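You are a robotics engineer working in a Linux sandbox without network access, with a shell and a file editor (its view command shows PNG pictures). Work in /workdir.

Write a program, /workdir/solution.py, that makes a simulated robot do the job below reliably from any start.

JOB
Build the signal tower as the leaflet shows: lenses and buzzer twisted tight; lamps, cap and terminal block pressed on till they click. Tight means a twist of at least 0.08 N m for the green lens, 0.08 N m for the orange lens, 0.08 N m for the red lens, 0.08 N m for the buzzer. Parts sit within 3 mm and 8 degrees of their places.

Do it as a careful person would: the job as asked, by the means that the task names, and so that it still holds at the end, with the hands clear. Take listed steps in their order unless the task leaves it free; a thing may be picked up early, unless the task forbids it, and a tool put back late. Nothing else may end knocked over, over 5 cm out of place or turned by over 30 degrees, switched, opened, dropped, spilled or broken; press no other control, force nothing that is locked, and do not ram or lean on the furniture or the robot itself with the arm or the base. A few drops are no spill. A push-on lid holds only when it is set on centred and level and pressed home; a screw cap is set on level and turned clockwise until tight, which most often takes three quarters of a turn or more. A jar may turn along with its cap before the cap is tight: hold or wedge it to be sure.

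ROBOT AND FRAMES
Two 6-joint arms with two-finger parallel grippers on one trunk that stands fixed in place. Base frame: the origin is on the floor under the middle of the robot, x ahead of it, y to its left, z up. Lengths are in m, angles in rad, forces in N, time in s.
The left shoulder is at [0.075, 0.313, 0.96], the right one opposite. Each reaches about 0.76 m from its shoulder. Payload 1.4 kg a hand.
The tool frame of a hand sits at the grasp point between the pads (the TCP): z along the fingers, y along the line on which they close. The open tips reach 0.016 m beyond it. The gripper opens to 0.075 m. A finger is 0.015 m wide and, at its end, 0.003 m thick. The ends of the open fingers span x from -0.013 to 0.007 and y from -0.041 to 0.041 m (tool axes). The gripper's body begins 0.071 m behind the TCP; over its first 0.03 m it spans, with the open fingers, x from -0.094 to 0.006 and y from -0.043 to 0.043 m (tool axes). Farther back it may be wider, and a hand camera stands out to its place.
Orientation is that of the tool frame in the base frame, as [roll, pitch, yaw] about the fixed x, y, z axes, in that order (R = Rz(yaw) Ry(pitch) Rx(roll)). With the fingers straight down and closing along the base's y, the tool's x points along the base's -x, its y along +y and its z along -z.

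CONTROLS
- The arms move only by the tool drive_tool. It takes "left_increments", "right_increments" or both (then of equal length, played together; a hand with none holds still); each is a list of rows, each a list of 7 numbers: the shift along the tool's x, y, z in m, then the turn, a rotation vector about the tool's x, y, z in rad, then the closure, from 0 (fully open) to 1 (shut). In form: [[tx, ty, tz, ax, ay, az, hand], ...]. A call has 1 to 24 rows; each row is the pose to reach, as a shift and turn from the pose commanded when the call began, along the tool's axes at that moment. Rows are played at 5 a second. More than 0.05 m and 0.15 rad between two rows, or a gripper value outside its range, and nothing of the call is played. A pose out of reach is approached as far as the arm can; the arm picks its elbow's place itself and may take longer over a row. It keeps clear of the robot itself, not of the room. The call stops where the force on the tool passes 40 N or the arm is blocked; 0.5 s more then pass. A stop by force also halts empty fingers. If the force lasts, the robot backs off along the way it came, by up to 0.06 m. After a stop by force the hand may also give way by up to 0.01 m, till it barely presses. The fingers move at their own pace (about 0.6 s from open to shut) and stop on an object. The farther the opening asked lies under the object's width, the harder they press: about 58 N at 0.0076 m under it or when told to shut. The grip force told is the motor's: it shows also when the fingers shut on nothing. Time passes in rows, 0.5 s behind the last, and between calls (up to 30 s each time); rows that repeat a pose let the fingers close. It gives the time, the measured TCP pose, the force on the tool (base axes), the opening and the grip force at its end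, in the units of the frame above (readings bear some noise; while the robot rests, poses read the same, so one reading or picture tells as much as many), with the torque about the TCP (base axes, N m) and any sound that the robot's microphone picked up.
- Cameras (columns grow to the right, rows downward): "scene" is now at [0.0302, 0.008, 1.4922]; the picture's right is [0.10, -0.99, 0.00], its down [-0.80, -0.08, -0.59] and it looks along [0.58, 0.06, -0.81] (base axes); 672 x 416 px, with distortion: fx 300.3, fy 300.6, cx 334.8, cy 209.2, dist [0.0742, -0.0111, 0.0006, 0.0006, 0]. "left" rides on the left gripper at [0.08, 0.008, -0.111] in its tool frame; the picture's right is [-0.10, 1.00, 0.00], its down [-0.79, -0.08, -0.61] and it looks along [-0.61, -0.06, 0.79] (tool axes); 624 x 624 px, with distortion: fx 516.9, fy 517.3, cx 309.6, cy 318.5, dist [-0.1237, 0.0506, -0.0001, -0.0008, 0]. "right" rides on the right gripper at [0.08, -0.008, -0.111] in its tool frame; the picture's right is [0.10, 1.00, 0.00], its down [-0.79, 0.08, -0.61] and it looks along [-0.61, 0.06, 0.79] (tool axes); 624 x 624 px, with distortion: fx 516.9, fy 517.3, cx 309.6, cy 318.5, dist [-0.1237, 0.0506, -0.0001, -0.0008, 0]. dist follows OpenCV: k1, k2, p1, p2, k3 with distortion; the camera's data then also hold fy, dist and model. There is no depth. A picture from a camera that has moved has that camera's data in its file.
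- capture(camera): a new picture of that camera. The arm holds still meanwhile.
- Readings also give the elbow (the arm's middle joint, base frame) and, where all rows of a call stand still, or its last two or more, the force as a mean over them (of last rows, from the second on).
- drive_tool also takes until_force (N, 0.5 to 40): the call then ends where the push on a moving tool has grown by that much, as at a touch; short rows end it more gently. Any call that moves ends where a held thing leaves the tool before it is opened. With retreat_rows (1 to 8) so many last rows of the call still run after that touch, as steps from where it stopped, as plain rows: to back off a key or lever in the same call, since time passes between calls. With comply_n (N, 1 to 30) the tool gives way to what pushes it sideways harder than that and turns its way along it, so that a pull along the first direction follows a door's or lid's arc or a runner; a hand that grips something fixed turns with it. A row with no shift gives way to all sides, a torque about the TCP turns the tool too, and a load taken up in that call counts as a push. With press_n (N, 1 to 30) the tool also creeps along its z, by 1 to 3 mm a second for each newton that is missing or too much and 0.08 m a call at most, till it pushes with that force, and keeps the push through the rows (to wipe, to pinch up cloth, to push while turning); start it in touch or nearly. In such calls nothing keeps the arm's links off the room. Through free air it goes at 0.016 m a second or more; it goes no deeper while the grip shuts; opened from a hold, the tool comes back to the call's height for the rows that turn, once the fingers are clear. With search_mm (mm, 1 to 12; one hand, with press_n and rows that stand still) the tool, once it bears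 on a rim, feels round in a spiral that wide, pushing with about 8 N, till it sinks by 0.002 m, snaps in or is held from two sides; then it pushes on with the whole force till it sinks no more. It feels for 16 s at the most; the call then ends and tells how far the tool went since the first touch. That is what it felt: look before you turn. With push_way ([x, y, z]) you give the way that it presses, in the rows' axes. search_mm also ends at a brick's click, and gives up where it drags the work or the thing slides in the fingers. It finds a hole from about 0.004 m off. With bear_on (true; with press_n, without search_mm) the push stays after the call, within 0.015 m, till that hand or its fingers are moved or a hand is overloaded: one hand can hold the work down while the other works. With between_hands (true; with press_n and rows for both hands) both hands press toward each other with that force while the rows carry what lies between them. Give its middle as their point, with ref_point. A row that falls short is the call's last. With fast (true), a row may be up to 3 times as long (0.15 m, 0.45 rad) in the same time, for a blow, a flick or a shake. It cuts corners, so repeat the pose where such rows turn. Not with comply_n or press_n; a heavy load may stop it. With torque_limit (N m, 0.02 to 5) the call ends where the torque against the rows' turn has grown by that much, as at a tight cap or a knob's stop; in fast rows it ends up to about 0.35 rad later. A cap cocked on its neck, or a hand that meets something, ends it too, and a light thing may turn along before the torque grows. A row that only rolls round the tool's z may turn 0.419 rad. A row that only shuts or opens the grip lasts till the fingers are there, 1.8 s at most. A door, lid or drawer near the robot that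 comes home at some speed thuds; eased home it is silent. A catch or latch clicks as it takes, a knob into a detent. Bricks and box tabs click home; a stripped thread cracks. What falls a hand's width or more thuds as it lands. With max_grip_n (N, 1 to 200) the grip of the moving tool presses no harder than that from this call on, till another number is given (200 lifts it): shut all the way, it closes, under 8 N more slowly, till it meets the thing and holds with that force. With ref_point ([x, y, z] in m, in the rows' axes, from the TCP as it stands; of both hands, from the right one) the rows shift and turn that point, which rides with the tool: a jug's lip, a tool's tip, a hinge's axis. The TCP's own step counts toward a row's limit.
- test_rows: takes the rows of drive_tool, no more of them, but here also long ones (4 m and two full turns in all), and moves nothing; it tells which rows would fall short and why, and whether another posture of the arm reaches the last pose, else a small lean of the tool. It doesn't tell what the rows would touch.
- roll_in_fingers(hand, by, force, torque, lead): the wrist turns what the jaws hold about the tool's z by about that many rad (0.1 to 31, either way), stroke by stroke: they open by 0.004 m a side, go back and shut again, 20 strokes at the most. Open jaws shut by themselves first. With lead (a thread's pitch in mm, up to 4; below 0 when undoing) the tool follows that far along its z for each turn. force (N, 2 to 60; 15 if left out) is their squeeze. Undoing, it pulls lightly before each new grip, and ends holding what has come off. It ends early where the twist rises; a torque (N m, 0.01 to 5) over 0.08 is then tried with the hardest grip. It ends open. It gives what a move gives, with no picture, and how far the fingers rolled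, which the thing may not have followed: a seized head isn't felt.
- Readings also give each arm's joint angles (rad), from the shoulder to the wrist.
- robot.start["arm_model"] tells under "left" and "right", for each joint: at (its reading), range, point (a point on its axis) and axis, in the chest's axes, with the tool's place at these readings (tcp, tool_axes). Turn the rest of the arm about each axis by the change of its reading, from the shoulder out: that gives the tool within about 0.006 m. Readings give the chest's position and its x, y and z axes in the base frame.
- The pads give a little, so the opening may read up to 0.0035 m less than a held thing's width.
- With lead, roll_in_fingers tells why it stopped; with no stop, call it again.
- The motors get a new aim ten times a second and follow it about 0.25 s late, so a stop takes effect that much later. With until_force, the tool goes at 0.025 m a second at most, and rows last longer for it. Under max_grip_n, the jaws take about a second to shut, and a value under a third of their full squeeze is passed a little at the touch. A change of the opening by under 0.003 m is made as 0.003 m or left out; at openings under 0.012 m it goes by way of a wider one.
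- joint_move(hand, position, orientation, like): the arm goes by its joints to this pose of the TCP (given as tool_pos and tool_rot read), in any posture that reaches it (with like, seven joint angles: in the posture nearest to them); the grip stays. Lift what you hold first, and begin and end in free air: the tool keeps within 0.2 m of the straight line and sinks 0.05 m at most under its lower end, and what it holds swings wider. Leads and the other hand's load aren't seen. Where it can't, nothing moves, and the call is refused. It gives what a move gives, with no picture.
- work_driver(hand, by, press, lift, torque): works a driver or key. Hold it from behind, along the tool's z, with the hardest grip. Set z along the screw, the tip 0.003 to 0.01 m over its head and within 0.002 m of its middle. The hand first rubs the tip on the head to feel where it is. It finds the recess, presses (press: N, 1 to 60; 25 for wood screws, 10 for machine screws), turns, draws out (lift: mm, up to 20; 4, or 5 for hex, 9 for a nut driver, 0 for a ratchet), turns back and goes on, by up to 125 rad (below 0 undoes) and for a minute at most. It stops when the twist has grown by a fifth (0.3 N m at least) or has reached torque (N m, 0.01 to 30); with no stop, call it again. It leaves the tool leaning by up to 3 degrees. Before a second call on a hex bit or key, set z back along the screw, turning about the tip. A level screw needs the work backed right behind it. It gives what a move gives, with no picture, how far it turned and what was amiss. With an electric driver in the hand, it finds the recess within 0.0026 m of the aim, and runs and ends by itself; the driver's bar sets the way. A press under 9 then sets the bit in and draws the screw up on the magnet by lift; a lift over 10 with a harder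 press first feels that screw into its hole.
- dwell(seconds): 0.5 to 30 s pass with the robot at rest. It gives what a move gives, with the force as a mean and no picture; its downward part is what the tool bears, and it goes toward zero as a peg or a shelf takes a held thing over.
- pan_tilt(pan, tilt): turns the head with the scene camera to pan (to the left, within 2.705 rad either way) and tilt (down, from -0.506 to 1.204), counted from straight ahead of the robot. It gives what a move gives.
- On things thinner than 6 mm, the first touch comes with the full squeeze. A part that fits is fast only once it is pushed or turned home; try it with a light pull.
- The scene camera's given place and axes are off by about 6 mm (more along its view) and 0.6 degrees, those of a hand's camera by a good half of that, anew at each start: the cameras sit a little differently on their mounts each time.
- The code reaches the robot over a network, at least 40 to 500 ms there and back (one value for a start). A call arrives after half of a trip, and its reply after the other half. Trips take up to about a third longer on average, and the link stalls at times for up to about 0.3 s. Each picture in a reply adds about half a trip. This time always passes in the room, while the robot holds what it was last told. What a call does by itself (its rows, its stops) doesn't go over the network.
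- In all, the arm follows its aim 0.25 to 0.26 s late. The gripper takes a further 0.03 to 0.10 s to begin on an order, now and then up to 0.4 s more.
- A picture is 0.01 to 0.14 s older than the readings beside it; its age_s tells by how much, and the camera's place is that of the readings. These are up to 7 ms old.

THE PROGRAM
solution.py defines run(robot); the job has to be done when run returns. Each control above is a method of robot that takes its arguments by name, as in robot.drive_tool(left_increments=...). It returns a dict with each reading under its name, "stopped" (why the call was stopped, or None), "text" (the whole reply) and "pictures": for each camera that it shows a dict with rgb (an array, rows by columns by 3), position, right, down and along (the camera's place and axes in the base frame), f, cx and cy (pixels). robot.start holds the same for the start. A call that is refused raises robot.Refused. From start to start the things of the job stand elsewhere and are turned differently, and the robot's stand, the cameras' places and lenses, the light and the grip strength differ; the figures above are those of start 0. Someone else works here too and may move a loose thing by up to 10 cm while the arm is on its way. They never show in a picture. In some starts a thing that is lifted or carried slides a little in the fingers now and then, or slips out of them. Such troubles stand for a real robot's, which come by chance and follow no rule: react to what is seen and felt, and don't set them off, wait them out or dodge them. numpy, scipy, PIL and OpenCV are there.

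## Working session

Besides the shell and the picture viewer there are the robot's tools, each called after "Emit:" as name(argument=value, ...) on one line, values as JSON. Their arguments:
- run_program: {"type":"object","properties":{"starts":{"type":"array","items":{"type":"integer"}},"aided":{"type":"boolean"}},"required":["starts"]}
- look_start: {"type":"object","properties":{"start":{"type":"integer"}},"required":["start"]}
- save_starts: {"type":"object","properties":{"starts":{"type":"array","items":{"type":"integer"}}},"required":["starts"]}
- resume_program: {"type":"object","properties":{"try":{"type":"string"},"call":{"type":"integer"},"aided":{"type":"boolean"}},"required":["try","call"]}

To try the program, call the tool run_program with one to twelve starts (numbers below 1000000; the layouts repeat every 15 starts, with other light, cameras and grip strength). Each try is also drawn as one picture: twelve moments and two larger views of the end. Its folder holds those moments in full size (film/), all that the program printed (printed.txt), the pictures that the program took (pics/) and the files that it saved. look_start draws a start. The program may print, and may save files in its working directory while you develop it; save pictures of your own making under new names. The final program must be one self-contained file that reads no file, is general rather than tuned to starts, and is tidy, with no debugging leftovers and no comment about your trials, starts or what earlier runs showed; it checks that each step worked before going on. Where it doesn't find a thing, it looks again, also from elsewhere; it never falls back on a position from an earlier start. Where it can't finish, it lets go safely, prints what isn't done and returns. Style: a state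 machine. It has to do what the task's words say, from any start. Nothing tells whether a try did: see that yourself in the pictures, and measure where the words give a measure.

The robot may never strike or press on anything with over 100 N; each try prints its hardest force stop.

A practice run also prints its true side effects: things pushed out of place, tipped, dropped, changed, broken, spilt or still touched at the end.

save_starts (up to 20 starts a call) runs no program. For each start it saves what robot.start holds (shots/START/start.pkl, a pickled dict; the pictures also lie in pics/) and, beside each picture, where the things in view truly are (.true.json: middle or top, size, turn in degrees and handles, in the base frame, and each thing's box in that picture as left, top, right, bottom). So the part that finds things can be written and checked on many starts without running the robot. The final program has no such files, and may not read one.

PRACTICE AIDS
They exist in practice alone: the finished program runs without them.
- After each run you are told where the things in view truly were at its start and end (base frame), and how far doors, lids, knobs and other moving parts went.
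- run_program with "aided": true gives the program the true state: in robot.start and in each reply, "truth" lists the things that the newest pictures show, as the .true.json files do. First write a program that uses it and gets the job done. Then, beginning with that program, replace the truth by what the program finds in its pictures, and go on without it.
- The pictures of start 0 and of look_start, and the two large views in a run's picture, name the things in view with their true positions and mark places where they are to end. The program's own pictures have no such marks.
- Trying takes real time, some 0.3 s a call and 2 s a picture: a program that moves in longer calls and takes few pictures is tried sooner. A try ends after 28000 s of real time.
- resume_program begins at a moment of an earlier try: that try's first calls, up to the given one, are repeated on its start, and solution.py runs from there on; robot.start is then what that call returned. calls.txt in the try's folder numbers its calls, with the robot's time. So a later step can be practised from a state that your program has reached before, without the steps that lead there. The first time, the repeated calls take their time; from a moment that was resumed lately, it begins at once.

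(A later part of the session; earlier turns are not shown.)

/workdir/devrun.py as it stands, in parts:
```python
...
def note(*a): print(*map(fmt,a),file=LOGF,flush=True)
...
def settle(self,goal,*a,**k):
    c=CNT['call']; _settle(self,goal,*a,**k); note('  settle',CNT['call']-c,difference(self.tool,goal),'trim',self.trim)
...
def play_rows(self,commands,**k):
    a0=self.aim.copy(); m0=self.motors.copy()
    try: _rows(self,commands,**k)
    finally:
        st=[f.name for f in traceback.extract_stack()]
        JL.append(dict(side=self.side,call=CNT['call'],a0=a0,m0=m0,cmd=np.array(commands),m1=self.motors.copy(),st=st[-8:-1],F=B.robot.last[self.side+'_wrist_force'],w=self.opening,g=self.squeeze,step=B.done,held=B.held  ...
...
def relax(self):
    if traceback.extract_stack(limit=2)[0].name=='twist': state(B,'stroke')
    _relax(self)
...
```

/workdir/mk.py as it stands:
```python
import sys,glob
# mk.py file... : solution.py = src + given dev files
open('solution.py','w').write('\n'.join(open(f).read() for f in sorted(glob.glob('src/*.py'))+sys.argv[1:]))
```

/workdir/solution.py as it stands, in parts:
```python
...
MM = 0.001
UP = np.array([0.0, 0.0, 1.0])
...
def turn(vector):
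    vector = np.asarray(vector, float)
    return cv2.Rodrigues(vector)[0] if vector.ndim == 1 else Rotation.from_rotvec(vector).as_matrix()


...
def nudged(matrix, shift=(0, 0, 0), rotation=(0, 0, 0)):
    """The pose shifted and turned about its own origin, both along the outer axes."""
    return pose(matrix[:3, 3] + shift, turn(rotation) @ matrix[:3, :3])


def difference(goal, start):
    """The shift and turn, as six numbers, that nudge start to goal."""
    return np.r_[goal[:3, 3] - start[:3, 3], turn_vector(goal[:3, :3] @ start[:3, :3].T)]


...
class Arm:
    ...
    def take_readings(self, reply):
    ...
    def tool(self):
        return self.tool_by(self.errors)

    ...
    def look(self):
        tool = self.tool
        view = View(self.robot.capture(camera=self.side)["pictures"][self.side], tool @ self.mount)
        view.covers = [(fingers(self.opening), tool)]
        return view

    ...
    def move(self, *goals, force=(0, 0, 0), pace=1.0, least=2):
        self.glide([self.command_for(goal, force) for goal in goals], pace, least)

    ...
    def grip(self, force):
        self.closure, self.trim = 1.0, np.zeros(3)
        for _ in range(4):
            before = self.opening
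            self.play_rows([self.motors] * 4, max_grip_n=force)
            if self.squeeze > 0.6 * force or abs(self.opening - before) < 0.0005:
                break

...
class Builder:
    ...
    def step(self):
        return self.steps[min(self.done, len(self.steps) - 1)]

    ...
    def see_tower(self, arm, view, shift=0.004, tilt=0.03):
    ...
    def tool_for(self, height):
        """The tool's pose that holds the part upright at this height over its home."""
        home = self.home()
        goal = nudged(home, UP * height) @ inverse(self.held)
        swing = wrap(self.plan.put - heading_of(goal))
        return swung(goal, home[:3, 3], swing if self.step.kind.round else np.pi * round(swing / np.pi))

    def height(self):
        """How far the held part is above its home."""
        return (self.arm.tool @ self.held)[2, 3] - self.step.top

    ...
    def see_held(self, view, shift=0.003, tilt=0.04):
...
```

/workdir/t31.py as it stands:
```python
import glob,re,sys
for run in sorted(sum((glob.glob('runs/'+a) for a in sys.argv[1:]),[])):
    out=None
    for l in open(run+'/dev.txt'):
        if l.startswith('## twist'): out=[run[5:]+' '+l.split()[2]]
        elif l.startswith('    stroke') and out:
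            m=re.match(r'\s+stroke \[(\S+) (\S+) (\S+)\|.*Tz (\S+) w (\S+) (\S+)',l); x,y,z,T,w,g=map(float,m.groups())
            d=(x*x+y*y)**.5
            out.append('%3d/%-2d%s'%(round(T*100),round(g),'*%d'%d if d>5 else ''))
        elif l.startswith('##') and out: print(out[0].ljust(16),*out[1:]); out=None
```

```bash
cd /workdir; cp -r src tmp/src_v4; cat > exp4.py <<'EOF'

def PREP(b):
    def frame():
        h=turn(UP*b.plan.put); return h
    def rel(tag):
        a=b.arm; d=difference(a.tool@b.held,b.tool_for(0)@b.held); h=frame(); r=b.robot.last
        note('     ',tag,np.r_[h.T@d[:3],h.T@d[3:]],'F',np.round(h.T@np.array(r[a.side+'_wrist_force']),1).tolist())
        return h.T@d[:3]
    def seat():
        a=b.arm; h=frame(); step=b.step
        a.grip(58)
        for off,way in (((4,0),(-1,0)),((-4,0),(1,0)),((0,3),(0,-1))):
            note('EXP slide',off)
            o=h@np.r_[off,0]*MM; w=h@np.r_[way,0]*MM
            a.settle(nudged(b.tool_for(step.meets+0.003),o)); rel('over')
            a.move(nudged(b.tool_for(step.meets-0.002),o),pace=0.3,least=5); rel('down')
            g=nudged(b.tool_for(b.height()),o)
            a.move(g,force=-3*UP,least=4); rel('3N')
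            for k in range(1,12):
                a.move(nudged(g,w*2*k),force=-3*UP,least=3); d=rel('k%d'%k)
                if d[2]<0.003 or d[:2]@way>0.004: break
            a.relax(); a.move(b.tool_for(step.meets+0.008),pace=0.5,least=5)
            old=b.held.copy(); v=a.look(); b.see_held(v); b.see_tower(a,v); note('   held moved',difference(a.tool@b.held,a.tool@old))
        note('EXP builtin')
        o=h@np.r_[3,1,0]*MM
        a.settle(nudged(b.tool_for(step.meets+0.002),o)); rel('over')
        r=b.robot.drive_tool(**{a.side+'_increments':[[0]*6+[1.0]]*4},press_n=15,search_mm=5,push_way=(a.aim_pose[:3,:3].T@-UP).tolist())
        note(r['text']); a.take_readings(r); rel('after')
        a.play_rows([a.aim]*4); rel('hold')
        a.play_rows([a.aim]*4); rel('hold')
        v=a.look(); old=b.held.copy(); b.see_held(v); b.see_tower(a,v); note('   held moved',difference(a.tool@b.held,a.tool@old)); rel('seen')
        return None
    b.seat=seat
EOF
python3 mk.py devrun.py exp4.py; python3 -c "import ast;ast.parse(open('solution.py').read())"
```

```text
(no output)
```

Emit:
run_program(starts=[30,41])

```text
start 30: the program ran to its end; ended at 217 s after 106 calls; force stops 0; side effects: tower terminal is still touched; picture: runs/020_start30/film.png
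truly, at the start (base frame, m): tower foot middle [0.528, 0.088, 0.765], turned 159.0 degrees; joint ring middle [0.44, -0.107, 0.769], turned -76.0 degrees; joint ring middle [0.483, -0.278, 0.769], turned -76.0 degrees; joint ring middle [0.517, -0.088, 0.769], turned -76.0 degrees; joint ring middle [0.561, -0.258, 0.769], turned -76.0 degrees; green lamp middle [0.474, 0.488, 0.774], turned -84.0 degrees; green lens middle [0.657, 0.33, 0.781], turned -84.0 degrees; orange lamp middle [0.492, 0.313, 0.774], turned -84.0 degrees; orange lens middle [0.563, 0.409, 0.781], turned -84.0 degrees; red lamp middle [0.483, 0.4, 0.774], turned -84.0 degrees; red lens middle [0.638, 0.505, 0.781], turned -84.0 degrees; buzzer middle [0.6, -0.067, 0.776], turned -76.0 degrees; tower cap middle [0.643, -0.238, 0.767], turned -76.0 degrees; terminal block middle [0.461, -0.192, 0.765], turned -76.0 degrees; tower parts board middle [0.563, 0.409, 0.75], turned -84.0 degrees; tower fittings board middle [0.539, -0.173, 0.753], turned -76.0 degrees
truly, at the end (base frame, m): tower foot middle [0.528, 0.088, 0.765], turned 159.0 degrees; joint ring middle [0.44, -0.107, 0.769], turned -76.0 degrees; joint ring middle [0.483, -0.278, 0.769], turned -76.0 degrees; joint ring middle [0.517, -0.088, 0.769], turned -76.0 degrees; joint ring middle [0.561, -0.258, 0.769], turned -76.0 degrees; green lens middle [0.657, 0.33, 0.781], turned -84.0 degrees; buzzer middle [0.6, -0.067, 0.776], turned -76.0 degrees; tower cap middle [0.643, -0.238, 0.767], turned -76.0 degrees; terminal block middle [0.504, 0.133, 0.776], turned -18.0 degrees; tower parts board middle [0.563, 0.409, 0.75], turned -84.0 degrees; tower fittings board middle [0.539, -0.173, 0.753], turned -76.0 degrees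; signal tower leaflet middle [0.861, 0.069, 0.873], turned -91.0 degrees
Not done: terminal block, joint ring, green lamp, green lens, joint ring, orange lamp, orange lens, joint ring, red lamp, red lens, joint ring, buzzer, cap

start 41: the program ran to its end; ended at 263 s after 135 calls; force stops 0; side effects: tower terminal is still touched; picture: runs/020_start41/film.png
truly, at the start (base frame, m): tower foot middle [0.57, 0.077, 0.765], turned -40.0 degrees; joint ring middle [0.375, -0.14, 0.769], turned -85.0 degrees; joint ring middle [0.392, -0.315, 0.769], turned -85.0 degrees; joint ring middle [0.455, -0.132, 0.769], turned -85.0 degrees; joint ring middle [0.471, -0.308, 0.769], turned -85.0 degrees; green lamp middle [0.457, 0.472, 0.774], turned -86.0 degrees; green lens middle [0.634, 0.309, 0.781], turned -86.0 degrees; orange lamp middle [0.47, 0.297, 0.774], turned -86.0 degrees; orange lens middle [0.543, 0.391, 0.781], turned -86.0 degrees; red lamp middle [0.463, 0.385, 0.774], turned -86.0 degrees; red lens middle [0.621, 0.485, 0.781], turned -86.0 degrees; buzzer middle [0.539, -0.125, 0.776], turned -85.0 degrees; tower cap middle [0.556, -0.3, 0.767], turned -85.0 degrees; terminal block middle [0.383, -0.227, 0.765], turned -85.0 degrees; tower fittings board middle [0.463, -0.22, 0.753], turned -85.0 degrees; tower parts board middle [0.543, 0.391, 0.75], turned -86.0 degrees
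truly, at the end (base frame, m): tower foot middle [0.57, 0.077, 0.765], turned -40.0 degrees; joint ring middle [0.375, -0.14, 0.769], turned -85.0 degrees; joint ring middle [0.392, -0.315, 0.769], turned -85.0 degrees; joint ring middle [0.455, -0.132, 0.769], turned -85.0 degrees; joint ring middle [0.471, -0.308, 0.769], turned -85.0 degrees; green lamp middle [0.457, 0.472, 0.774], turned -86.0 degrees; red lens middle [0.621, 0.485, 0.781], turned -86.0 degrees; buzzer middle [0.539, -0.125, 0.776], turned -85.0 degrees; tower cap middle [0.556, -0.3, 0.767], turned -85.0 degrees; terminal block middle [0.601, 0.008, 0.776], turned -40.0 degrees; signal tower leaflet middle [0.819, 0.141, 0.873], turned -88.0 degrees; tower fittings board middle [0.463, -0.22, 0.753], turned -85.0 degrees; tower parts board middle [0.543, 0.391, 0.75], turned -86.0 degrees
Not done: terminal block, joint ring, green lamp, green lens, joint ring, orange lamp, orange lens, joint ring, red lamp, red lens, joint ring, buzzer, cap
```

```bash
cd /workdir; for r in 020_start30 020_start41; do echo == $r; sed -n '/^## line_up/,$p' runs/$r/dev.txt | grep -v "stops so far: 0'\]" | cut -c1-200; done
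```

```text
== 020_start30
## line_up 0 terminal block call 50 foot [534.0 91.7]
  settle 2 [-0.1 -0.3 0.4|0.0 0.4 -0.2] trim [-0.4 -0.3 -0.5]
  fit 16 see_held [-0.4 0.3 0.0|-0.6 0.3 0.2] sup 0.88 sc 0.53 n 159 0.3s
  fit 17 see_held [-0.5 0.4 0.1|-0.8 0.4 0.2] sup 0.86 sc 0.53 n 157 0.4s
  fit 18 see_tower [-0.3 -0.6 -0.5|-0.2 0.5 -0.0] sup 0.87 sc 0.72 n 172 0.4s
    line_up [-0.0 0.5 11.5|-0.6 0.6 0.1] F [1.1, 0.1, 0.3] Tz -0.02 w 0.0133 26.8
EXP slide (4, 0)
  settle 4 [0.3 0.1 0.0|0.1 0.2 0.1] trim [0.7 0.4 -1.1]
      over [4.2 0.2 11.0|0.0 0.2 0.1] F [-0.7, -0.6, 1.0]
      down [6.9 0.6 8.7|0.1 -0.5 0.1] F [0.8, 0.6, 2.0]
      3N [6.2 0.0 8.0|-0.1 -0.4 0.0] F [-0.3, 0.4, 2.8]
      k1 [6.1 0.3 8.0|-0.0 -0.5 0.0] F [1.7, -0.3, 2.4]
      k2 [4.5 0.3 8.3|-0.0 -0.6 0.1] F [0.6, 0.1, 1.2]
      k3 [1.4 0.3 8.2|-0.1 -0.5 0.1] F [1.3, -0.8, 1.0]
      k4 [-1.0 0.8 8.2|-0.1 -0.5 0.1] F [2.4, 0.1, 1.5]
      k5 [-1.2 0.9 8.1|-0.1 -0.6 0.1] F [3.4, -0.5, 1.4]
      k6 [-3.9 0.4 6.2|-0.2 -0.5 0.1] F [3.9, 0.0, -0.1]
      k7 [-4.1 0.7 6.4|-0.1 -0.8 0.1] F [4.7, -0.0, -1.1]
  fit 19 see_held [-0.2 0.0 0.0|0.1 -0.0 -0.1] sup 0.89 sc 0.53 n 149 0.4s
  fit 20 see_held [-0.4 0.0 0.1|0.2 -0.1 -0.1] sup 0.88 sc 0.52 n 148 0.5s
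  fit 21 see_tower [0.5 0.6 0.3|-0.2 0.2 -0.0] sup 0.90 sc 0.72 n 169 0.4s
   held moved [-0.2 0.0 0.0|0.1 -0.0 -0.1]
EXP slide (-4, 0)
  settle 3 [0.2 -0.1 -0.2|0.2 0.4 -0.1] trim [1.0 -0.4 1.5]
      over [-3.8 -0.0 10.8|-0.0 0.5 -0.1] F [-0.9, 0.1, -2.0]
      down [-3.0 0.0 8.3|0.0 0.3 -0.1] F [-1.2, -0.1, 0.8]
      3N [-4.0 -0.3 7.0|-0.1 0.4 -0.1] F [0.2, 0.5, 0.5]
      k1 [-3.3 -0.2 6.8|-0.1 0.8 -0.2] F [3.1, -0.3, -1.3]
      k2 [-3.4 0.0 6.7|-0.1 0.9 -0.1] F [0.2, -0.9, 1.7]
      k3 [-2.8 0.2 4.0|-0.1 1.4 0.0] F [-0.3, -0.5, 0.7]
      k4 [-2.9 0.3 2.0|-0.1 1.7 0.1] F [-0.5, -0.0, 2.0]
  fit 22 see_held [-0.2 0.0 0.0|0.1 -0.1 -0.0] sup 0.86 sc 0.54 n 146 0.3s
  fit 23 see_held [-0.2 0.0 0.0|0.2 -0.1 -0.1] sup 0.84 sc 0.54 n 147 0.4s
  fit 24 see_tower [0.2 0.2 -0.1|-0.3 0.2 -0.0] sup 0.87 sc 0.72 n 173 0.4s
   held moved [-0.2 0.0 0.0|0.1 -0.1 -0.0]
EXP slide (0, 3)
  settle 3 [0.1 -0.2 -0.8|0.1 0.2 -0.2] trim [2.1 0.0 0.2]
      over [0.1 2.9 10.2|0.0 0.2 -0.2] F [-0.9, -0.3, 0.2]
      down [2.3 3.3 8.9|0.0 -0.3 -0.2] F [-0.6, -0.6, 1.2]
      3N [1.7 3.5 8.1|-0.2 0.2 -0.1] F [-1.1, -0.4, 3.6]
      k1 [2.0 3.4 8.4|0.1 0.2 -0.0] F [-0.3, 0.6, 1.6]
      k2 [2.0 3.0 8.4|0.4 0.3 0.2] F [0.5, 0.3, 2.5]
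      k3 [1.8 1.9 8.2|0.6 0.3 0.5] F [0.5, 1.3, 2.7]
      k4 [1.8 1.5 8.2|0.9 0.2 0.6] F [-0.2, 1.4, 2.2]
      k5 [1.6 0.1 8.3|1.1 0.2 0.9] F [-0.1, 0.2, 1.9]
      k6 [1.4 -1.1 8.1|1.2 0.3 1.2] F [0.6, 2.1, 2.5]
      k7 [1.5 -2.0 8.2|1.2 0.3 1.2] F [0.8, 2.3, 2.7]
      k8 [1.4 -3.8 7.9|1.4 0.3 1.4] F [-1.0, 1.7, 3.1]
      k9 [1.4 -4.1 8.0|1.5 0.3 1.5] F [0.5, 2.4, 3.5]
  fit 25 see_held [-0.0 -0.0 -0.0|0.2 -0.1 0.0] sup 0.84 sc 0.54 n 137 0.3s
  fit 26 see_held [-0.1 -0.0 0.0|0.3 -0.1 0.0] sup 0.83 sc 0.55 n 135 0.3s
  fit 27 see_tower [-0.0 -0.1 0.1|-0.3 0.3 -0.0] sup 0.89 sc 0.71 n 182 0.4s
   held moved [-0.0 -0.0 -0.0|0.2 -0.1 0.0]
EXP builtin
  settle 3 [-0.4 -0.1 -0.9|-0.1 0.4 0.3] trim [1.2 0.0 0.7]
      over [2.7 0.8 9.1|-0.2 0.3 0.3] F [-1.3, -0.1, -0.2]
  !! 103 drive_tool ['the left tool went since the first touch: [-0.005, 0.0002, -0.0021]'] tool [490.8 144.0 791.1] w 0.013
time: 214.2
left_tool_pos: [0.4904, 0.1332, 0.7859]
left_tool_rot: [3.101, 1.023, 2.769]
left_wrist_force: [-2.7, 2.1, 10.9]
left_mean force: [-4.97, 2.36, 10.16]
left_ft_torque: [0.05, 0.02, 0.09]
left_grip_width: 0.013
left_grip_force: 58.2
left_joint angles: [0.389, 0.611, 0.0, 2.328, -0.82, 1.627, 0.009]
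left_elbow: [0.2181, 0.2351, 1.1761]
right_tool_pos: [0.3283, -0.3326, 1.0801]
right_tool_rot: [3.141, 0.351, 3.023]
right_wrist_force: [0.0, 0.7, -0.9]
right_mean force: [0.02, 0.01, -0.05]
right_ft_torque: [0.04, 0.0, 0.0]
right_grip_width: 0.075
right_grip_force: 0.0
right_joint angles: [-0.12, -0.087, 0.0, 1.499, 1.379, 1.571, -0.002]
right_elbow: [0.0568, -0.3, 1.2232]
left joints allow a turn about the tool's z of: [2.094, -2.094]
the left tool went since the first touch: [-0.005, 0.0002, -0.0021]
chest position: [-0.0001, -0.0002, 0.9601]
chest axes: [[1.0, 0.0, 0.0003], [0.0, 1.0, 0.0], [-0.0003, 0.0, 1.0]]
head pan, tilt: [0.099, 0.998]
      after [6.8 -2.0 5.0|1.6 -11.5 2.1] F [-3.3, 0.9, 10.9]
      hold [6.8 -2.0 5.1|1.6 -11.6 2.1] F [-3.1, 1.4, 10.3]
      hold [6.8 -2.0 5.1|1.6 -11.6 2.1] F [-2.7, 0.9, 10.7]
  fit 28 see_held [0.7 -0.5 0.0|0.5 -0.4 0.1] sup 0.78 sc 0.50 n 142 0.2s
  fit 29 see_held [14.7 -4.6 -0.7|1.7 6.4 -0.1] sup 0.74 sc 0.54 n 123 0.2s
  fit 30 see_tower [-2.4 -0.9 -3.1|-0.1 0.9 -0.0] sup 0.76 sc 0.56 n 182 0.3s
   held moved [0.7 -0.5 0.0|0.5 -0.4 0.1]
      seen [9.5 -0.4 6.9|2.3 -12.2 2.3] F [-2.7, 0.9, 10.7]
left off [-0.0, -0.2, 0.6, 0.7, 1.5, 0.7] gain [-0.4, 1.0, -0.1, 1.1, -0.5, 1.2] play 0.00216
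right off [-0.1, 0.4, -0.3, 0.1, 1.6, 2.3] gain [0.3, 0.6, -0.1, -0.0, -0.4, 0.7] play 0.002
END done 0
== 020_start41
## line_up 0 terminal block call 51 foot [580.6 75.2]
  settle 1 [0.5 -0.1 1.2|-0.2 -0.3 0.3] trim [0.8 -0.1 -2.9]
  fit 16 see_held [0.0 -0.1 -0.0|-0.1 0.1 -0.2] sup 0.80 sc 0.49 n 127 0.3s
  fit 17 see_held [0.3 -0.0 -0.1|-0.5 0.3 0.3] sup 0.77 sc 0.48 n 127 0.4s
  fit 18 see_tower [-0.6 0.2 2.4|-0.5 -0.3 -0.0] sup 0.83 sc 0.66 n 494 0.6s
  settle 5 [-1.1 1.2 -2.8|0.1 0.3 -0.1] trim [2.1 -1.0 5.7]
  fit 19 see_held [-0.1 -0.3 -0.0|0.1 -0.1 -0.8] sup 0.84 sc 0.50 n 130 0.4s
  fit 20 see_held [0.0 -0.4 -0.1|0.2 -0.2 -0.8] sup 0.85 sc 0.50 n 131 0.5s
  fit 21 see_tower [0.1 0.2 0.6|-0.4 -0.1 -0.0] sup 0.85 sc 0.67 n 525 0.7s
  settle 5 [0.6 -0.2 0.3|-0.2 -0.1 -0.2] trim [0.8 -1.1 -0.2]
  fit 22 see_held [-0.2 0.5 0.1|-0.2 0.2 0.2] sup 0.88 sc 0.49 n 120 0.3s
  fit 23 see_held [-0.6 1.1 0.3|-0.6 0.7 0.1] sup 0.78 sc 0.48 n 132 0.3s
  fit 24 see_tower [-0.5 0.1 0.7|-0.4 -0.1 -0.0] sup 0.84 sc 0.67 n 491 0.5s
    line_up [0.5 0.0 11.2|-0.3 0.1 -0.3] F [1.8, -1.0, -0.2] Tz -0.01 w 0.0133 26.6
EXP slide (4, 0)
  settle 2 [0.3 -0.5 0.6|-0.3 -0.1 0.0] trim [0.9 -1.3 -1.0]
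      over [4.5 -0.2 11.6|-0.2 -0.2 0.0] F [-3.6, 0.1, 1.1]
      down [5.6 0.2 8.8|-0.2 -0.4 0.1] F [-1.0, 0.8, 0.9]
      3N [5.4 0.8 8.1|0.1 -0.3 0.1] F [-1.9, 0.0, 2.9]
      k1 [5.2 1.0 8.1|0.2 -0.4 0.1] F [1.5, 0.2, 3.1]
      k2 [4.9 0.6 8.1|0.1 -0.8 0.0] F [3.7, 0.4, 1.9]
      k3 [4.4 0.7 7.5|0.2 -1.0 0.1] F [2.4, 0.2, 2.7]
      k4 [2.1 0.4 7.4|0.2 -0.9 0.1] F [2.2, -0.2, 1.8]
      k5 [-1.4 -0.4 5.9|0.1 -0.7 -0.2] F [4.2, -0.0, 1.7]
      k6 [-2.2 -0.4 5.2|0.2 -1.0 -0.2] F [5.3, 0.3, 0.5]
      k7 [-2.4 -0.3 5.1|0.2 -1.2 -0.2] F [5.8, 0.8, 0.2]
      k8 [-2.6 -0.1 5.0|0.4 -1.6 -0.2] F [5.3, 0.8, -0.8]
      k9 [-3.1 -0.0 5.0|0.5 -2.3 -0.2] F [5.0, 0.4, -1.3]
      k10 [-3.3 -0.3 5.0|0.5 -2.5 -0.3] F [6.8, 0.4, -1.7]
      k11 [-3.5 -0.1 5.1|0.6 -2.9 -0.2] F [6.7, 0.8, -2.6]
  fit 25 see_held [0.2 -0.1 -0.0|-0.1 -0.0 0.4] sup 0.88 sc 0.56 n 126 0.3s
  fit 26 see_held [0.2 0.1 -0.0|-0.5 0.3 0.4] sup 0.81 sc 0.54 n 118 0.4s
  fit 27 see_tower [0.3 -0.1 0.2|-0.3 -0.1 0.0] sup 0.85 sc 0.69 n 503 0.6s
   held moved [0.2 -0.1 -0.0|-0.1 -0.0 0.4]
EXP slide (-4, 0)
  settle 5 [-0.3 -0.8 0.0|0.2 0.1 0.1] trim [-0.0 0.6 -2.1]
      over [-3.8 -0.8 11.0|0.1 0.2 0.1] F [1.1, -0.3, 0.3]
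      down [-3.9 -0.2 8.2|0.1 -0.1 0.1] F [-0.6, 0.2, 1.1]
      3N [-4.4 -0.2 7.6|-0.0 0.0 -0.1] F [-0.1, -0.6, 4.3]
      k1 [-4.2 -0.6 7.4|-0.1 0.1 -0.2] F [-2.8, -1.0, 3.8]
      k2 [-3.9 -0.3 7.5|-0.2 0.6 -0.1] F [-4.4, 0.2, 4.6]
      k3 [-3.2 -0.3 7.4|-0.1 1.1 0.1] F [-3.9, 0.6, 4.8]
      k4 [-1.1 -0.3 5.9|-0.2 0.9 0.1] F [-2.5, -0.4, 4.0]
      k5 [-0.9 -0.2 6.0|-0.2 1.1 0.1] F [-4.2, -0.6, 4.2]
      k6 [-0.7 -0.3 5.9|-0.3 1.6 0.0] F [-4.8, 0.6, 4.2]
      k7 [-0.4 -0.2 5.9|-0.4 2.1 0.0] F [-5.9, -0.8, 4.5]
      k8 [0.0 -0.6 6.1|-0.5 2.4 -0.0] F [-4.7, -0.4, 6.8]
      k9 [0.3 -0.5 6.1|-0.4 2.7 0.0] F [-6.8, -0.1, 5.8]
      k10 [0.6 -0.6 6.2|-0.5 3.1 -0.1] F [-4.8, -1.4, 6.0]
      k11 [0.9 -0.7 6.2|-0.6 3.5 -0.1] F [-11.1, -1.4, 6.5]
  fit 28 see_held [0.1 -0.3 -0.1|0.1 -0.1 -0.4] sup 0.85 sc 0.53 n 126 0.3s
  fit 29 see_held [0.1 -0.4 -0.1|0.1 -0.1 -0.4] sup 0.84 sc 0.52 n 126 0.2s
  fit 30 see_tower [-0.5 -0.8 0.5|-0.3 -0.1 0.0] sup 0.83 sc 0.66 n 544 0.4s
   held moved [0.1 -0.3 -0.1|0.1 -0.1 -0.4]
EXP slide (0, 3)
  settle 5 [0.7 -0.2 1.2|-0.0 0.1 0.3] trim [0.9 -0.3 -3.0]
      over [0.7 3.3 12.2|-0.0 0.0 0.3] F [0.5, 0.9, -0.6]
      down [2.0 3.6 8.0|0.0 -0.1 0.2] F [-1.2, 0.4, 2.1]
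      3N [1.9 3.4 7.5|0.2 -0.4 -0.1] F [-3.6, -1.3, 4.2]
      k1 [1.8 3.1 7.4|0.2 -0.4 -0.1] F [-0.8, 0.6, 3.0]
      k2 [1.9 2.7 7.3|0.3 -0.3 0.1] F [-2.1, 0.4, 3.7]
      k3 [1.9 2.4 7.9|0.5 -0.3 0.2] F [4.9, 2.4, 1.9]
      k4 [1.8 2.2 7.5|0.7 -0.2 0.3] F [-0.5, 0.5, 3.5]
      k5 [1.8 1.9 7.5|0.9 -0.3 0.5] F [2.4, 1.4, 3.5]
      k6 [2.0 1.8 7.3|1.2 -0.4 0.8] F [1.5, 1.4, 3.6]
      k7 [1.8 1.6 7.2|1.3 -0.6 0.8] F [1.7, 1.2, 2.3]
      k8 [1.7 -0.3 6.8|1.5 -0.4 1.0] F [-0.1, 0.4, 3.2]
      k9 [2.0 -2.2 7.2|1.6 -0.6 1.3] F [0.3, 1.8, 2.4]
      k10 [2.2 -3.5 7.1|1.7 -0.6 1.3] F [1.3, 0.8, 2.5]
      k11 [2.3 -3.7 7.0|1.8 -0.6 1.4] F [0.3, 2.3, 2.7]
  fit 31 see_held [-0.1 -0.0 0.0|0.1 -0.0 -0.1] sup 0.82 sc 0.49 n 124 0.3s
  fit 32 see_held [-0.1 -0.0 0.0|0.1 -0.1 -0.2] sup 0.82 sc 0.49 n 124 0.4s
  fit 33 see_tower [0.2 0.5 0.3|-0.3 0.1 -0.0] sup 0.85 sc 0.68 n 461 0.6s
   held moved [-0.1 -0.0 0.0|0.1 -0.0 -0.1]
EXP builtin
  settle 5 [0.1 0.1 -0.6|0.2 -0.1 0.3] trim [-0.5 -0.8 -2.2]
      over [3.0 1.2 9.3|0.2 -0.0 0.3] F [-3.2, -0.1, 0.8]
  !! 132 drive_tool ['the left tool went since the first touch: [-0.0005, -0.0003, -0.0011]'] tool [594.9 20.6 791.4] w 0.013
time: 259.9
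left_tool_pos: [0.5959, 0.0234, 0.7794]
left_tool_rot: [-3.059, 0.831, 2.482]
left_wrist_force: [-7.2, -0.6, 10.3]
left_mean force: [-4.29, 1.35, 9.39]
left_ft_torque: [-0.08, -0.08, 0.18]
left_grip_width: 0.013
left_grip_force: 55.0
left_joint angles: [0.417, 1.009, 0.0, 1.323, 0.007, 1.311, -0.169]
left_elbow: [0.2821, 0.2012, 1.101]
right_tool_pos: [0.328, -0.332, 1.0801]
right_tool_rot: [-3.14, 0.354, 3.025]
right_wrist_force: [0.2, 0.8, 0.2]
right_mean force: [0.01, 0.07, -0.05]
right_ft_torque: [0.0, 0.0, 0.01]
right_grip_width: 0.075
right_grip_force: 0.1
right_joint angles: [-0.119, -0.093, 0.0, 1.504, 1.375, 1.573, -0.002]
right_elbow: [0.056, -0.299, 1.223]
left joints allow a turn about the tool's z of: [1.745, -2.269]
the left tool went since the first touch: [-0.0005, -0.0003, -0.0011]
chest position: [-0.0002, -0.0, 0.9599]
chest axes: [[1.0, 0.0, 0.0003], [0.0, 1.0, 0.0], [-0.0003, 0.0, 1.0]]
head pan, tilt: [0.099, 1.002]
      after [11.5 2.5 3.2|-2.0 -9.6 -2.4] F [-5.6, -4.6, 10.3]
      hold [11.6 2.5 3.2|-2.0 -9.6 -2.4] F [-6.8, -4.7, 11.6]
      hold [11.6 2.5 3.2|-2.0 -9.6 -2.4] F [-5.8, -4.3, 10.0]
  fit 34 see_held [0.3 -0.1 -0.0|0.1 0.3 0.5] sup 0.67 sc 0.40 n 125 0.2s
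  fit 35 see_held [0.4 -0.2 -0.0|0.2 0.3 0.4] sup 0.66 sc 0.40 n 125 0.3s
  fit 36 see_tower [0.9 2.6 -4.1|0.8 0.5 -0.0] sup 0.83 sc 0.62 n 489 0.7s
   held moved [0.3 -0.1 -0.0|0.1 0.3 0.5]
      seen [12.4 -0.2 6.3|-2.1 -9.9 -2.2] F [-5.8, -4.3, 10.0]
left off [0.5, 1.2, -1.0, -2.1, 1.8, 0.1] gain [-0.7, -1.0, 0.7, 1.2, 1.1, 1.7] play 0.00177
right off [-0.1, 0.2, 0.4, 0.3, 1.7, 0.3] gain [-0.3, 0.4, -0.1, -0.5, -0.5, 0.2] play 0.00198
END done 0
```

```bash
cd /workdir; grep -B12 -A3 "steps farther" runs/019_*/dev.txt | cut -c1-200 | head -40; grep -c REJECT runs/019_*/dev.txt; python3 t31.py '019*' | tail -50
```

```text
runs/019_start41/dev.txt-## recover 0 terminal block call 76 foot [579.3 73.5]
runs/019_start41/dev.txt-## survey 0 terminal block call 77 foot [579.3 73.5]
runs/019_start41/dev.txt-  scene pic 21
runs/019_start41/dev.txt-## bring 0 terminal block call 79 foot [495.4 63.7]
runs/019_start41/dev.txt-  fit 28 see_held [0.3 -0.6 -2.5|2.7 1.3 0.2] sup 0.83 sc 0.60 n 119 0.4s
runs/019_start41/dev.txt-  fit 29 see_held [0.4 -0.8 -2.6|2.9 1.3 0.3] sup 0.84 sc 0.60 n 120 0.4s
runs/019_start41/dev.txt-  fit 30 see_tower [3.2 -1.5 -3.5|-0.1 0.1 -0.0] sup 0.15 sc 0.14 n 180 1.6s
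runs/019_start41/dev.txt-  XX bring 0 terminal block Setback("the tower isn't where it was")
runs/019_start41/dev.txt-## recover 0 terminal block call 81 foot [495.4 63.7]
runs/019_start41/dev.txt-## survey 0 terminal block call 82 foot [495.4 63.7]
runs/019_start41/dev.txt-  scene pic 23
runs/019_start41/dev.txt-## bring 0 terminal block call 84 foot [453.7 -67.6]
runs/019_start41/dev.txt:  XX bring 0 terminal block Refused('row 6 steps farther than a row can; nothing moved')
runs/019_start41/dev.txt-## recover 0 terminal block call 85 foot [453.7 -67.6]
runs/019_start41/dev.txt-## survey 0 terminal block call 86 foot [453.7 -67.6]
runs/019_start41/dev.txt-  scene pic 24
runs/019_start30/dev.txt:0
runs/019_start31/dev.txt:0
runs/019_start32/dev.txt:0
runs/019_start33/dev.txt:1
runs/019_start34/dev.txt:0
runs/019_start35/dev.txt:0
runs/019_start36/dev.txt:0
runs/019_start37/dev.txt:0
runs/019_start38/dev.txt:0
runs/019_start39/dev.txt:0
runs/019_start40/dev.txt:0
runs/019_start41/dev.txt:0
019_start31 3      4/6    6/10   3/10  16/11  16/8   19/10  14/8   20/10  19/10
019_start31 6      8/10   4/6    4/6   16/10  39/11  38/11
019_start31 9      6/10   1/11   5/10  22/10  26/9   28/9 
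019_start31 11     6/6    7/9    5/10  20/10  15/10  12/10  13/13  16/13  28/14  23/14*6
019_start32 3      3/7    3/6    7/11  21/6   33/8   51/12
019_start32 6      3/5    1/10   3/12  22/11  21/10  17/9 *9  28/11  23/11
019_start32 9      6/12   5/12   3/7   17/6   35/10  38/12
019_start32 11     6/7    5/7    8/11  28/10  23/9   31/11
019_start33 3      7/12   5/11   3/6   30/11  26/10  37/10
019_start33 6      7/6    7/11   6/11  15/5   28/11  40/10
019_start33 9      4/7    0/11   5/6   28/6   37/11  39/11
019_start33 11     3/11   4/7    4/10  14/12  46/11  44/10
019_start34 3      3/11   8/11   5/11  21/5   55/13  43/10
019_start34 6      6/11   5/11   6/10  16/11  25/9   34/10
019_start34 9      6/11   3/6    4/5   15/10  31/9   38/10
019_start34 11     8/6    4/7    3/10  13/11  62/12  54/11
019_start35 3      5/6    6/10   6/11  30/7   32/9   34/11
019_start35 6      2/5    2/10   3/6   15/11  18/6   19/12  19/6 
019_start35 9      5/8    4/7   -1/7   30/8   32/10  35/9 
019_start35 11     1/9    2/7    6/7   15/8   27/10  37/10*5
019_start36 3      5/11   5/11   5/11  18/10  34/10  30/10
019_start36 6      6/6    8/10   6/11  22/6   28/9   35/11
019_start36 9      7/11   1/10   7/10  17/11  17/6   16/10  20/10  18/9   16/10  19/11  26/10
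019_start36 11    -1/6    8/5    3/10  18/6   35/7   36/10
019_start37 3      6/11   7/7    5/10  18/7   24/10  26/11
019_start37 6      6/7    0/10   6/6   24/6   45/12  43/13
019_start37 9      3/11  -2/7    6/11  25/11  32/10  19/7 
019_start37 11     5/12   7/6    3/11  21/10  41/11  26/7 *5
019_start38 3      5/9    2/12   3/7   16/10  44/11  39/13
019_start38 6      4/12   2/12   3/12  17/11  50/12  36/7 
019_start38 9      1/13   2/12   5/12  19/7   38/10  48/12
019_start38 11     5/8    4/12   5/6   17/5   47/10  57/11
019_start39 3      6/10   9/5    5/9   16/10  32/12  29/9 
019_start39 6      7/10   5/6    4/11  18/5   18/8   19/8   18/7   21/10  18/11  29/13  20/14
019_start39 9      9/9    6/10   6/9   16/10  41/10  46/10
019_start39 11     6/6    4/10   4/10  28/10  26/10  30/9 
019_start40 3      5/6    5/11   3/6   20/10  33/13  35/12
019_start40 6      1/7    3/11   4/12  16/11  37/10  25/8 *5
019_start40 9      2/12   6/12   7/12  15/6   15/7   12/8   15/8   16/11  24/11  18/10  39/16  32/14
019_start40 11     3/13   6/12   3/6   18/6   35/10  27/11
```

```bash
cd /workdir; for r in runs/018_* runs/019_*; do grep -n "## back_off [1-9]\|## regrip\|## tamp" $r/dev.txt | while IFS=: read n rest; do echo "== $r $rest"; sed -n "$((n-9)),$((n+14))p" $r/dev.txt | grep -E "line_up \[|seat \[|push|back_off \[|heard|!!.*snap" | cut -c1-150; done; done
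```

```text
== runs/018_start11 ## tamp 10 joint ring call 526 foot [570.8 71.2]
    line_up [-0.5 0.1 16.5|0.1 -0.4 -0.1] F [-0.7, 0.1, 0.1] Tz -0.01 w 0.0551 14.7
    seat [-0.5 -0.7 6.8|-0.2 0.3 -0.2] F [-1.1, 0.4, 1.8] Tz -0.02 w 0.0551 14.1
== runs/018_start12 ## back_off 3 green lens call 159 foot [474.3 98.2]
    line_up [0.2 -0.2 8.7|0.3 0.5 0.0] F [-0.7, 0.1, -0.8] Tz -0.01 w 0.055 13
    seat [-2.5 0.8 5.3|0.4 1.0 0.1] F [-0.6, 0.0, 1.7] Tz 0.03 w 0.055 12.6
    back_off [-2.0 0.7 9.5|0.2 0.2 0.1] F [0.3, -0.5, -0.3] Tz 0.02 w 0.055 12.8
    line_up [0.7 -0.1 9.2|0.2 0.2 0.1] F [-0.4, -0.3, 0.5] Tz -0.01 w 0.055 12.5
    seat [1.0 -0.5 0.7|-0.1 0.0 0.0] F [1.3, -2.0, 3.5] Tz 0 w 0.0547 12.1
== runs/018_start14 ## regrip 11 buzzer call 551 foot [498.0 156.5]
== runs/018_start8 ## regrip 9 red lens call 502 foot [468.5 30.7]
== runs/018_start8 ## regrip 11 buzzer call 665 foot [467.3 32.4]
== runs/019_start31 ## back_off 3 green lens call 148 foot [527.1 97.0]
    line_up [0.3 0.4 9.6|0.2 0.6 0.2] F [-1.7, 0.6, -0.1] Tz -0.01 w 0.0554 14.5
    seat [-0.0 0.1 4.0|0.3 0.6 0.1] F [-2.0, 1.1, 0.8] Tz -0.02 w 0.0554 14.8
    back_off [-2.5 0.8 9.3|0.3 0.8 0.0] F [-8.1, 3.7, -0.3] Tz 0.07 w 0.0554 13.9
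== runs/019_start37 ## back_off 2 green lamp call 147 foot [517.8 24.3]
    line_up [0.4 -0.5 11.7|0.2 0.5 -0.1] F [1.5, -1.6, -0.6] Tz 0.02 w 0.0248 28.1
    seat [-1.9 1.0 7.3|0.1 0.3 -0.1] F [-0.1, 1.3, 3.2] Tz -0.01 w 0.0248 27.6
    push 19 False [-0.9 1.9 7.7|-0.3 0.1 -0.0] F [-0.2, -0.1, 0.3] Tz 0.02 w 0.0248 27.7
    back_off [-0.9 2.1 13.3|0.1 0.3 0.2] F [-1.0, 0.2, 0.1] Tz -0.05 w 0.0248 28.5
== runs/019_start38 ## back_off 2 green lamp call 126 foot [470.1 23.3]
    line_up [-0.3 0.0 11.2|0.6 0.5 0.0] F [0.7, 0.0, -1.1] Tz 0.01 w 0.0248 25.1
    seat [-2.4 1.2 7.6|0.6 0.6 0.0] F [2.9, -0.7, 1.2] Tz 0.01 w 0.0248 26
    push 19 False [-1.4 0.2 8.1|0.2 0.2 -0.0] F [0.4, -0.3, -1.4] Tz 0.02 w 0.0248 25.7
    back_off [-2.2 0.9 12.7|0.5 0.7 -0.1] F [0.2, -0.5, -0.9] Tz -0.01 w 0.0248 26.6
```

```bash
cd /workdir; cat > t38.py <<'EOF'
import glob,re,sys,collections,numpy as np
D=collections.defaultdict(list)
for f in sorted(glob.glob('runs/%s/dev.txt'%sys.argv[1])):
    name=None
    for l in open(f):
        m=re.match(r'## (\w+) (\d+) (.*) call',l)
        if m: name=m.group(3).split()[-1]
        m=re.match(r'\s+seat \[(\S+) (\S+) (\S+)\|',l)
        if m: D[name].append([float(x) for x in m.groups()])
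for k,v in D.items():
    v=np.array(v); print(k,len(v),'h',np.percentile(v[:,2],[0,10,25,50,75,90,100]).round(1),'xy',np.percentile(np.hypot(v[:,0],v[:,1]),[50,90,100]).round(1))
EOF
python3 t38.py '01[89]*'
```

```text
block 36 h [0.5 1.  1.2 3.5 5.8 7.9 8.4] xy [1.1 2.4 3. ]
ring 84 h [-0.8  2.5  3.7  5.   5.8  6.9  8.5] xy [0.5 0.9 1.7]
lamp 65 h [4.4 5.7 6.1 6.6 7.  7.3 8.5] xy [0.7 1.2 2.7]
lens 65 h [0.7 1.  1.3 1.7 2.1 2.5 5.3] xy [0.5 1.1 2.6]
buzzer 21 h [0.9 1.4 1.8 2.1 2.3 2.5 2.8] xy [0.6 1.1 1.2]
cap 21 h [-0.2  0.4  0.5  1.   1.3  1.5  1.6] xy [0.7 1.2 1.3]
```

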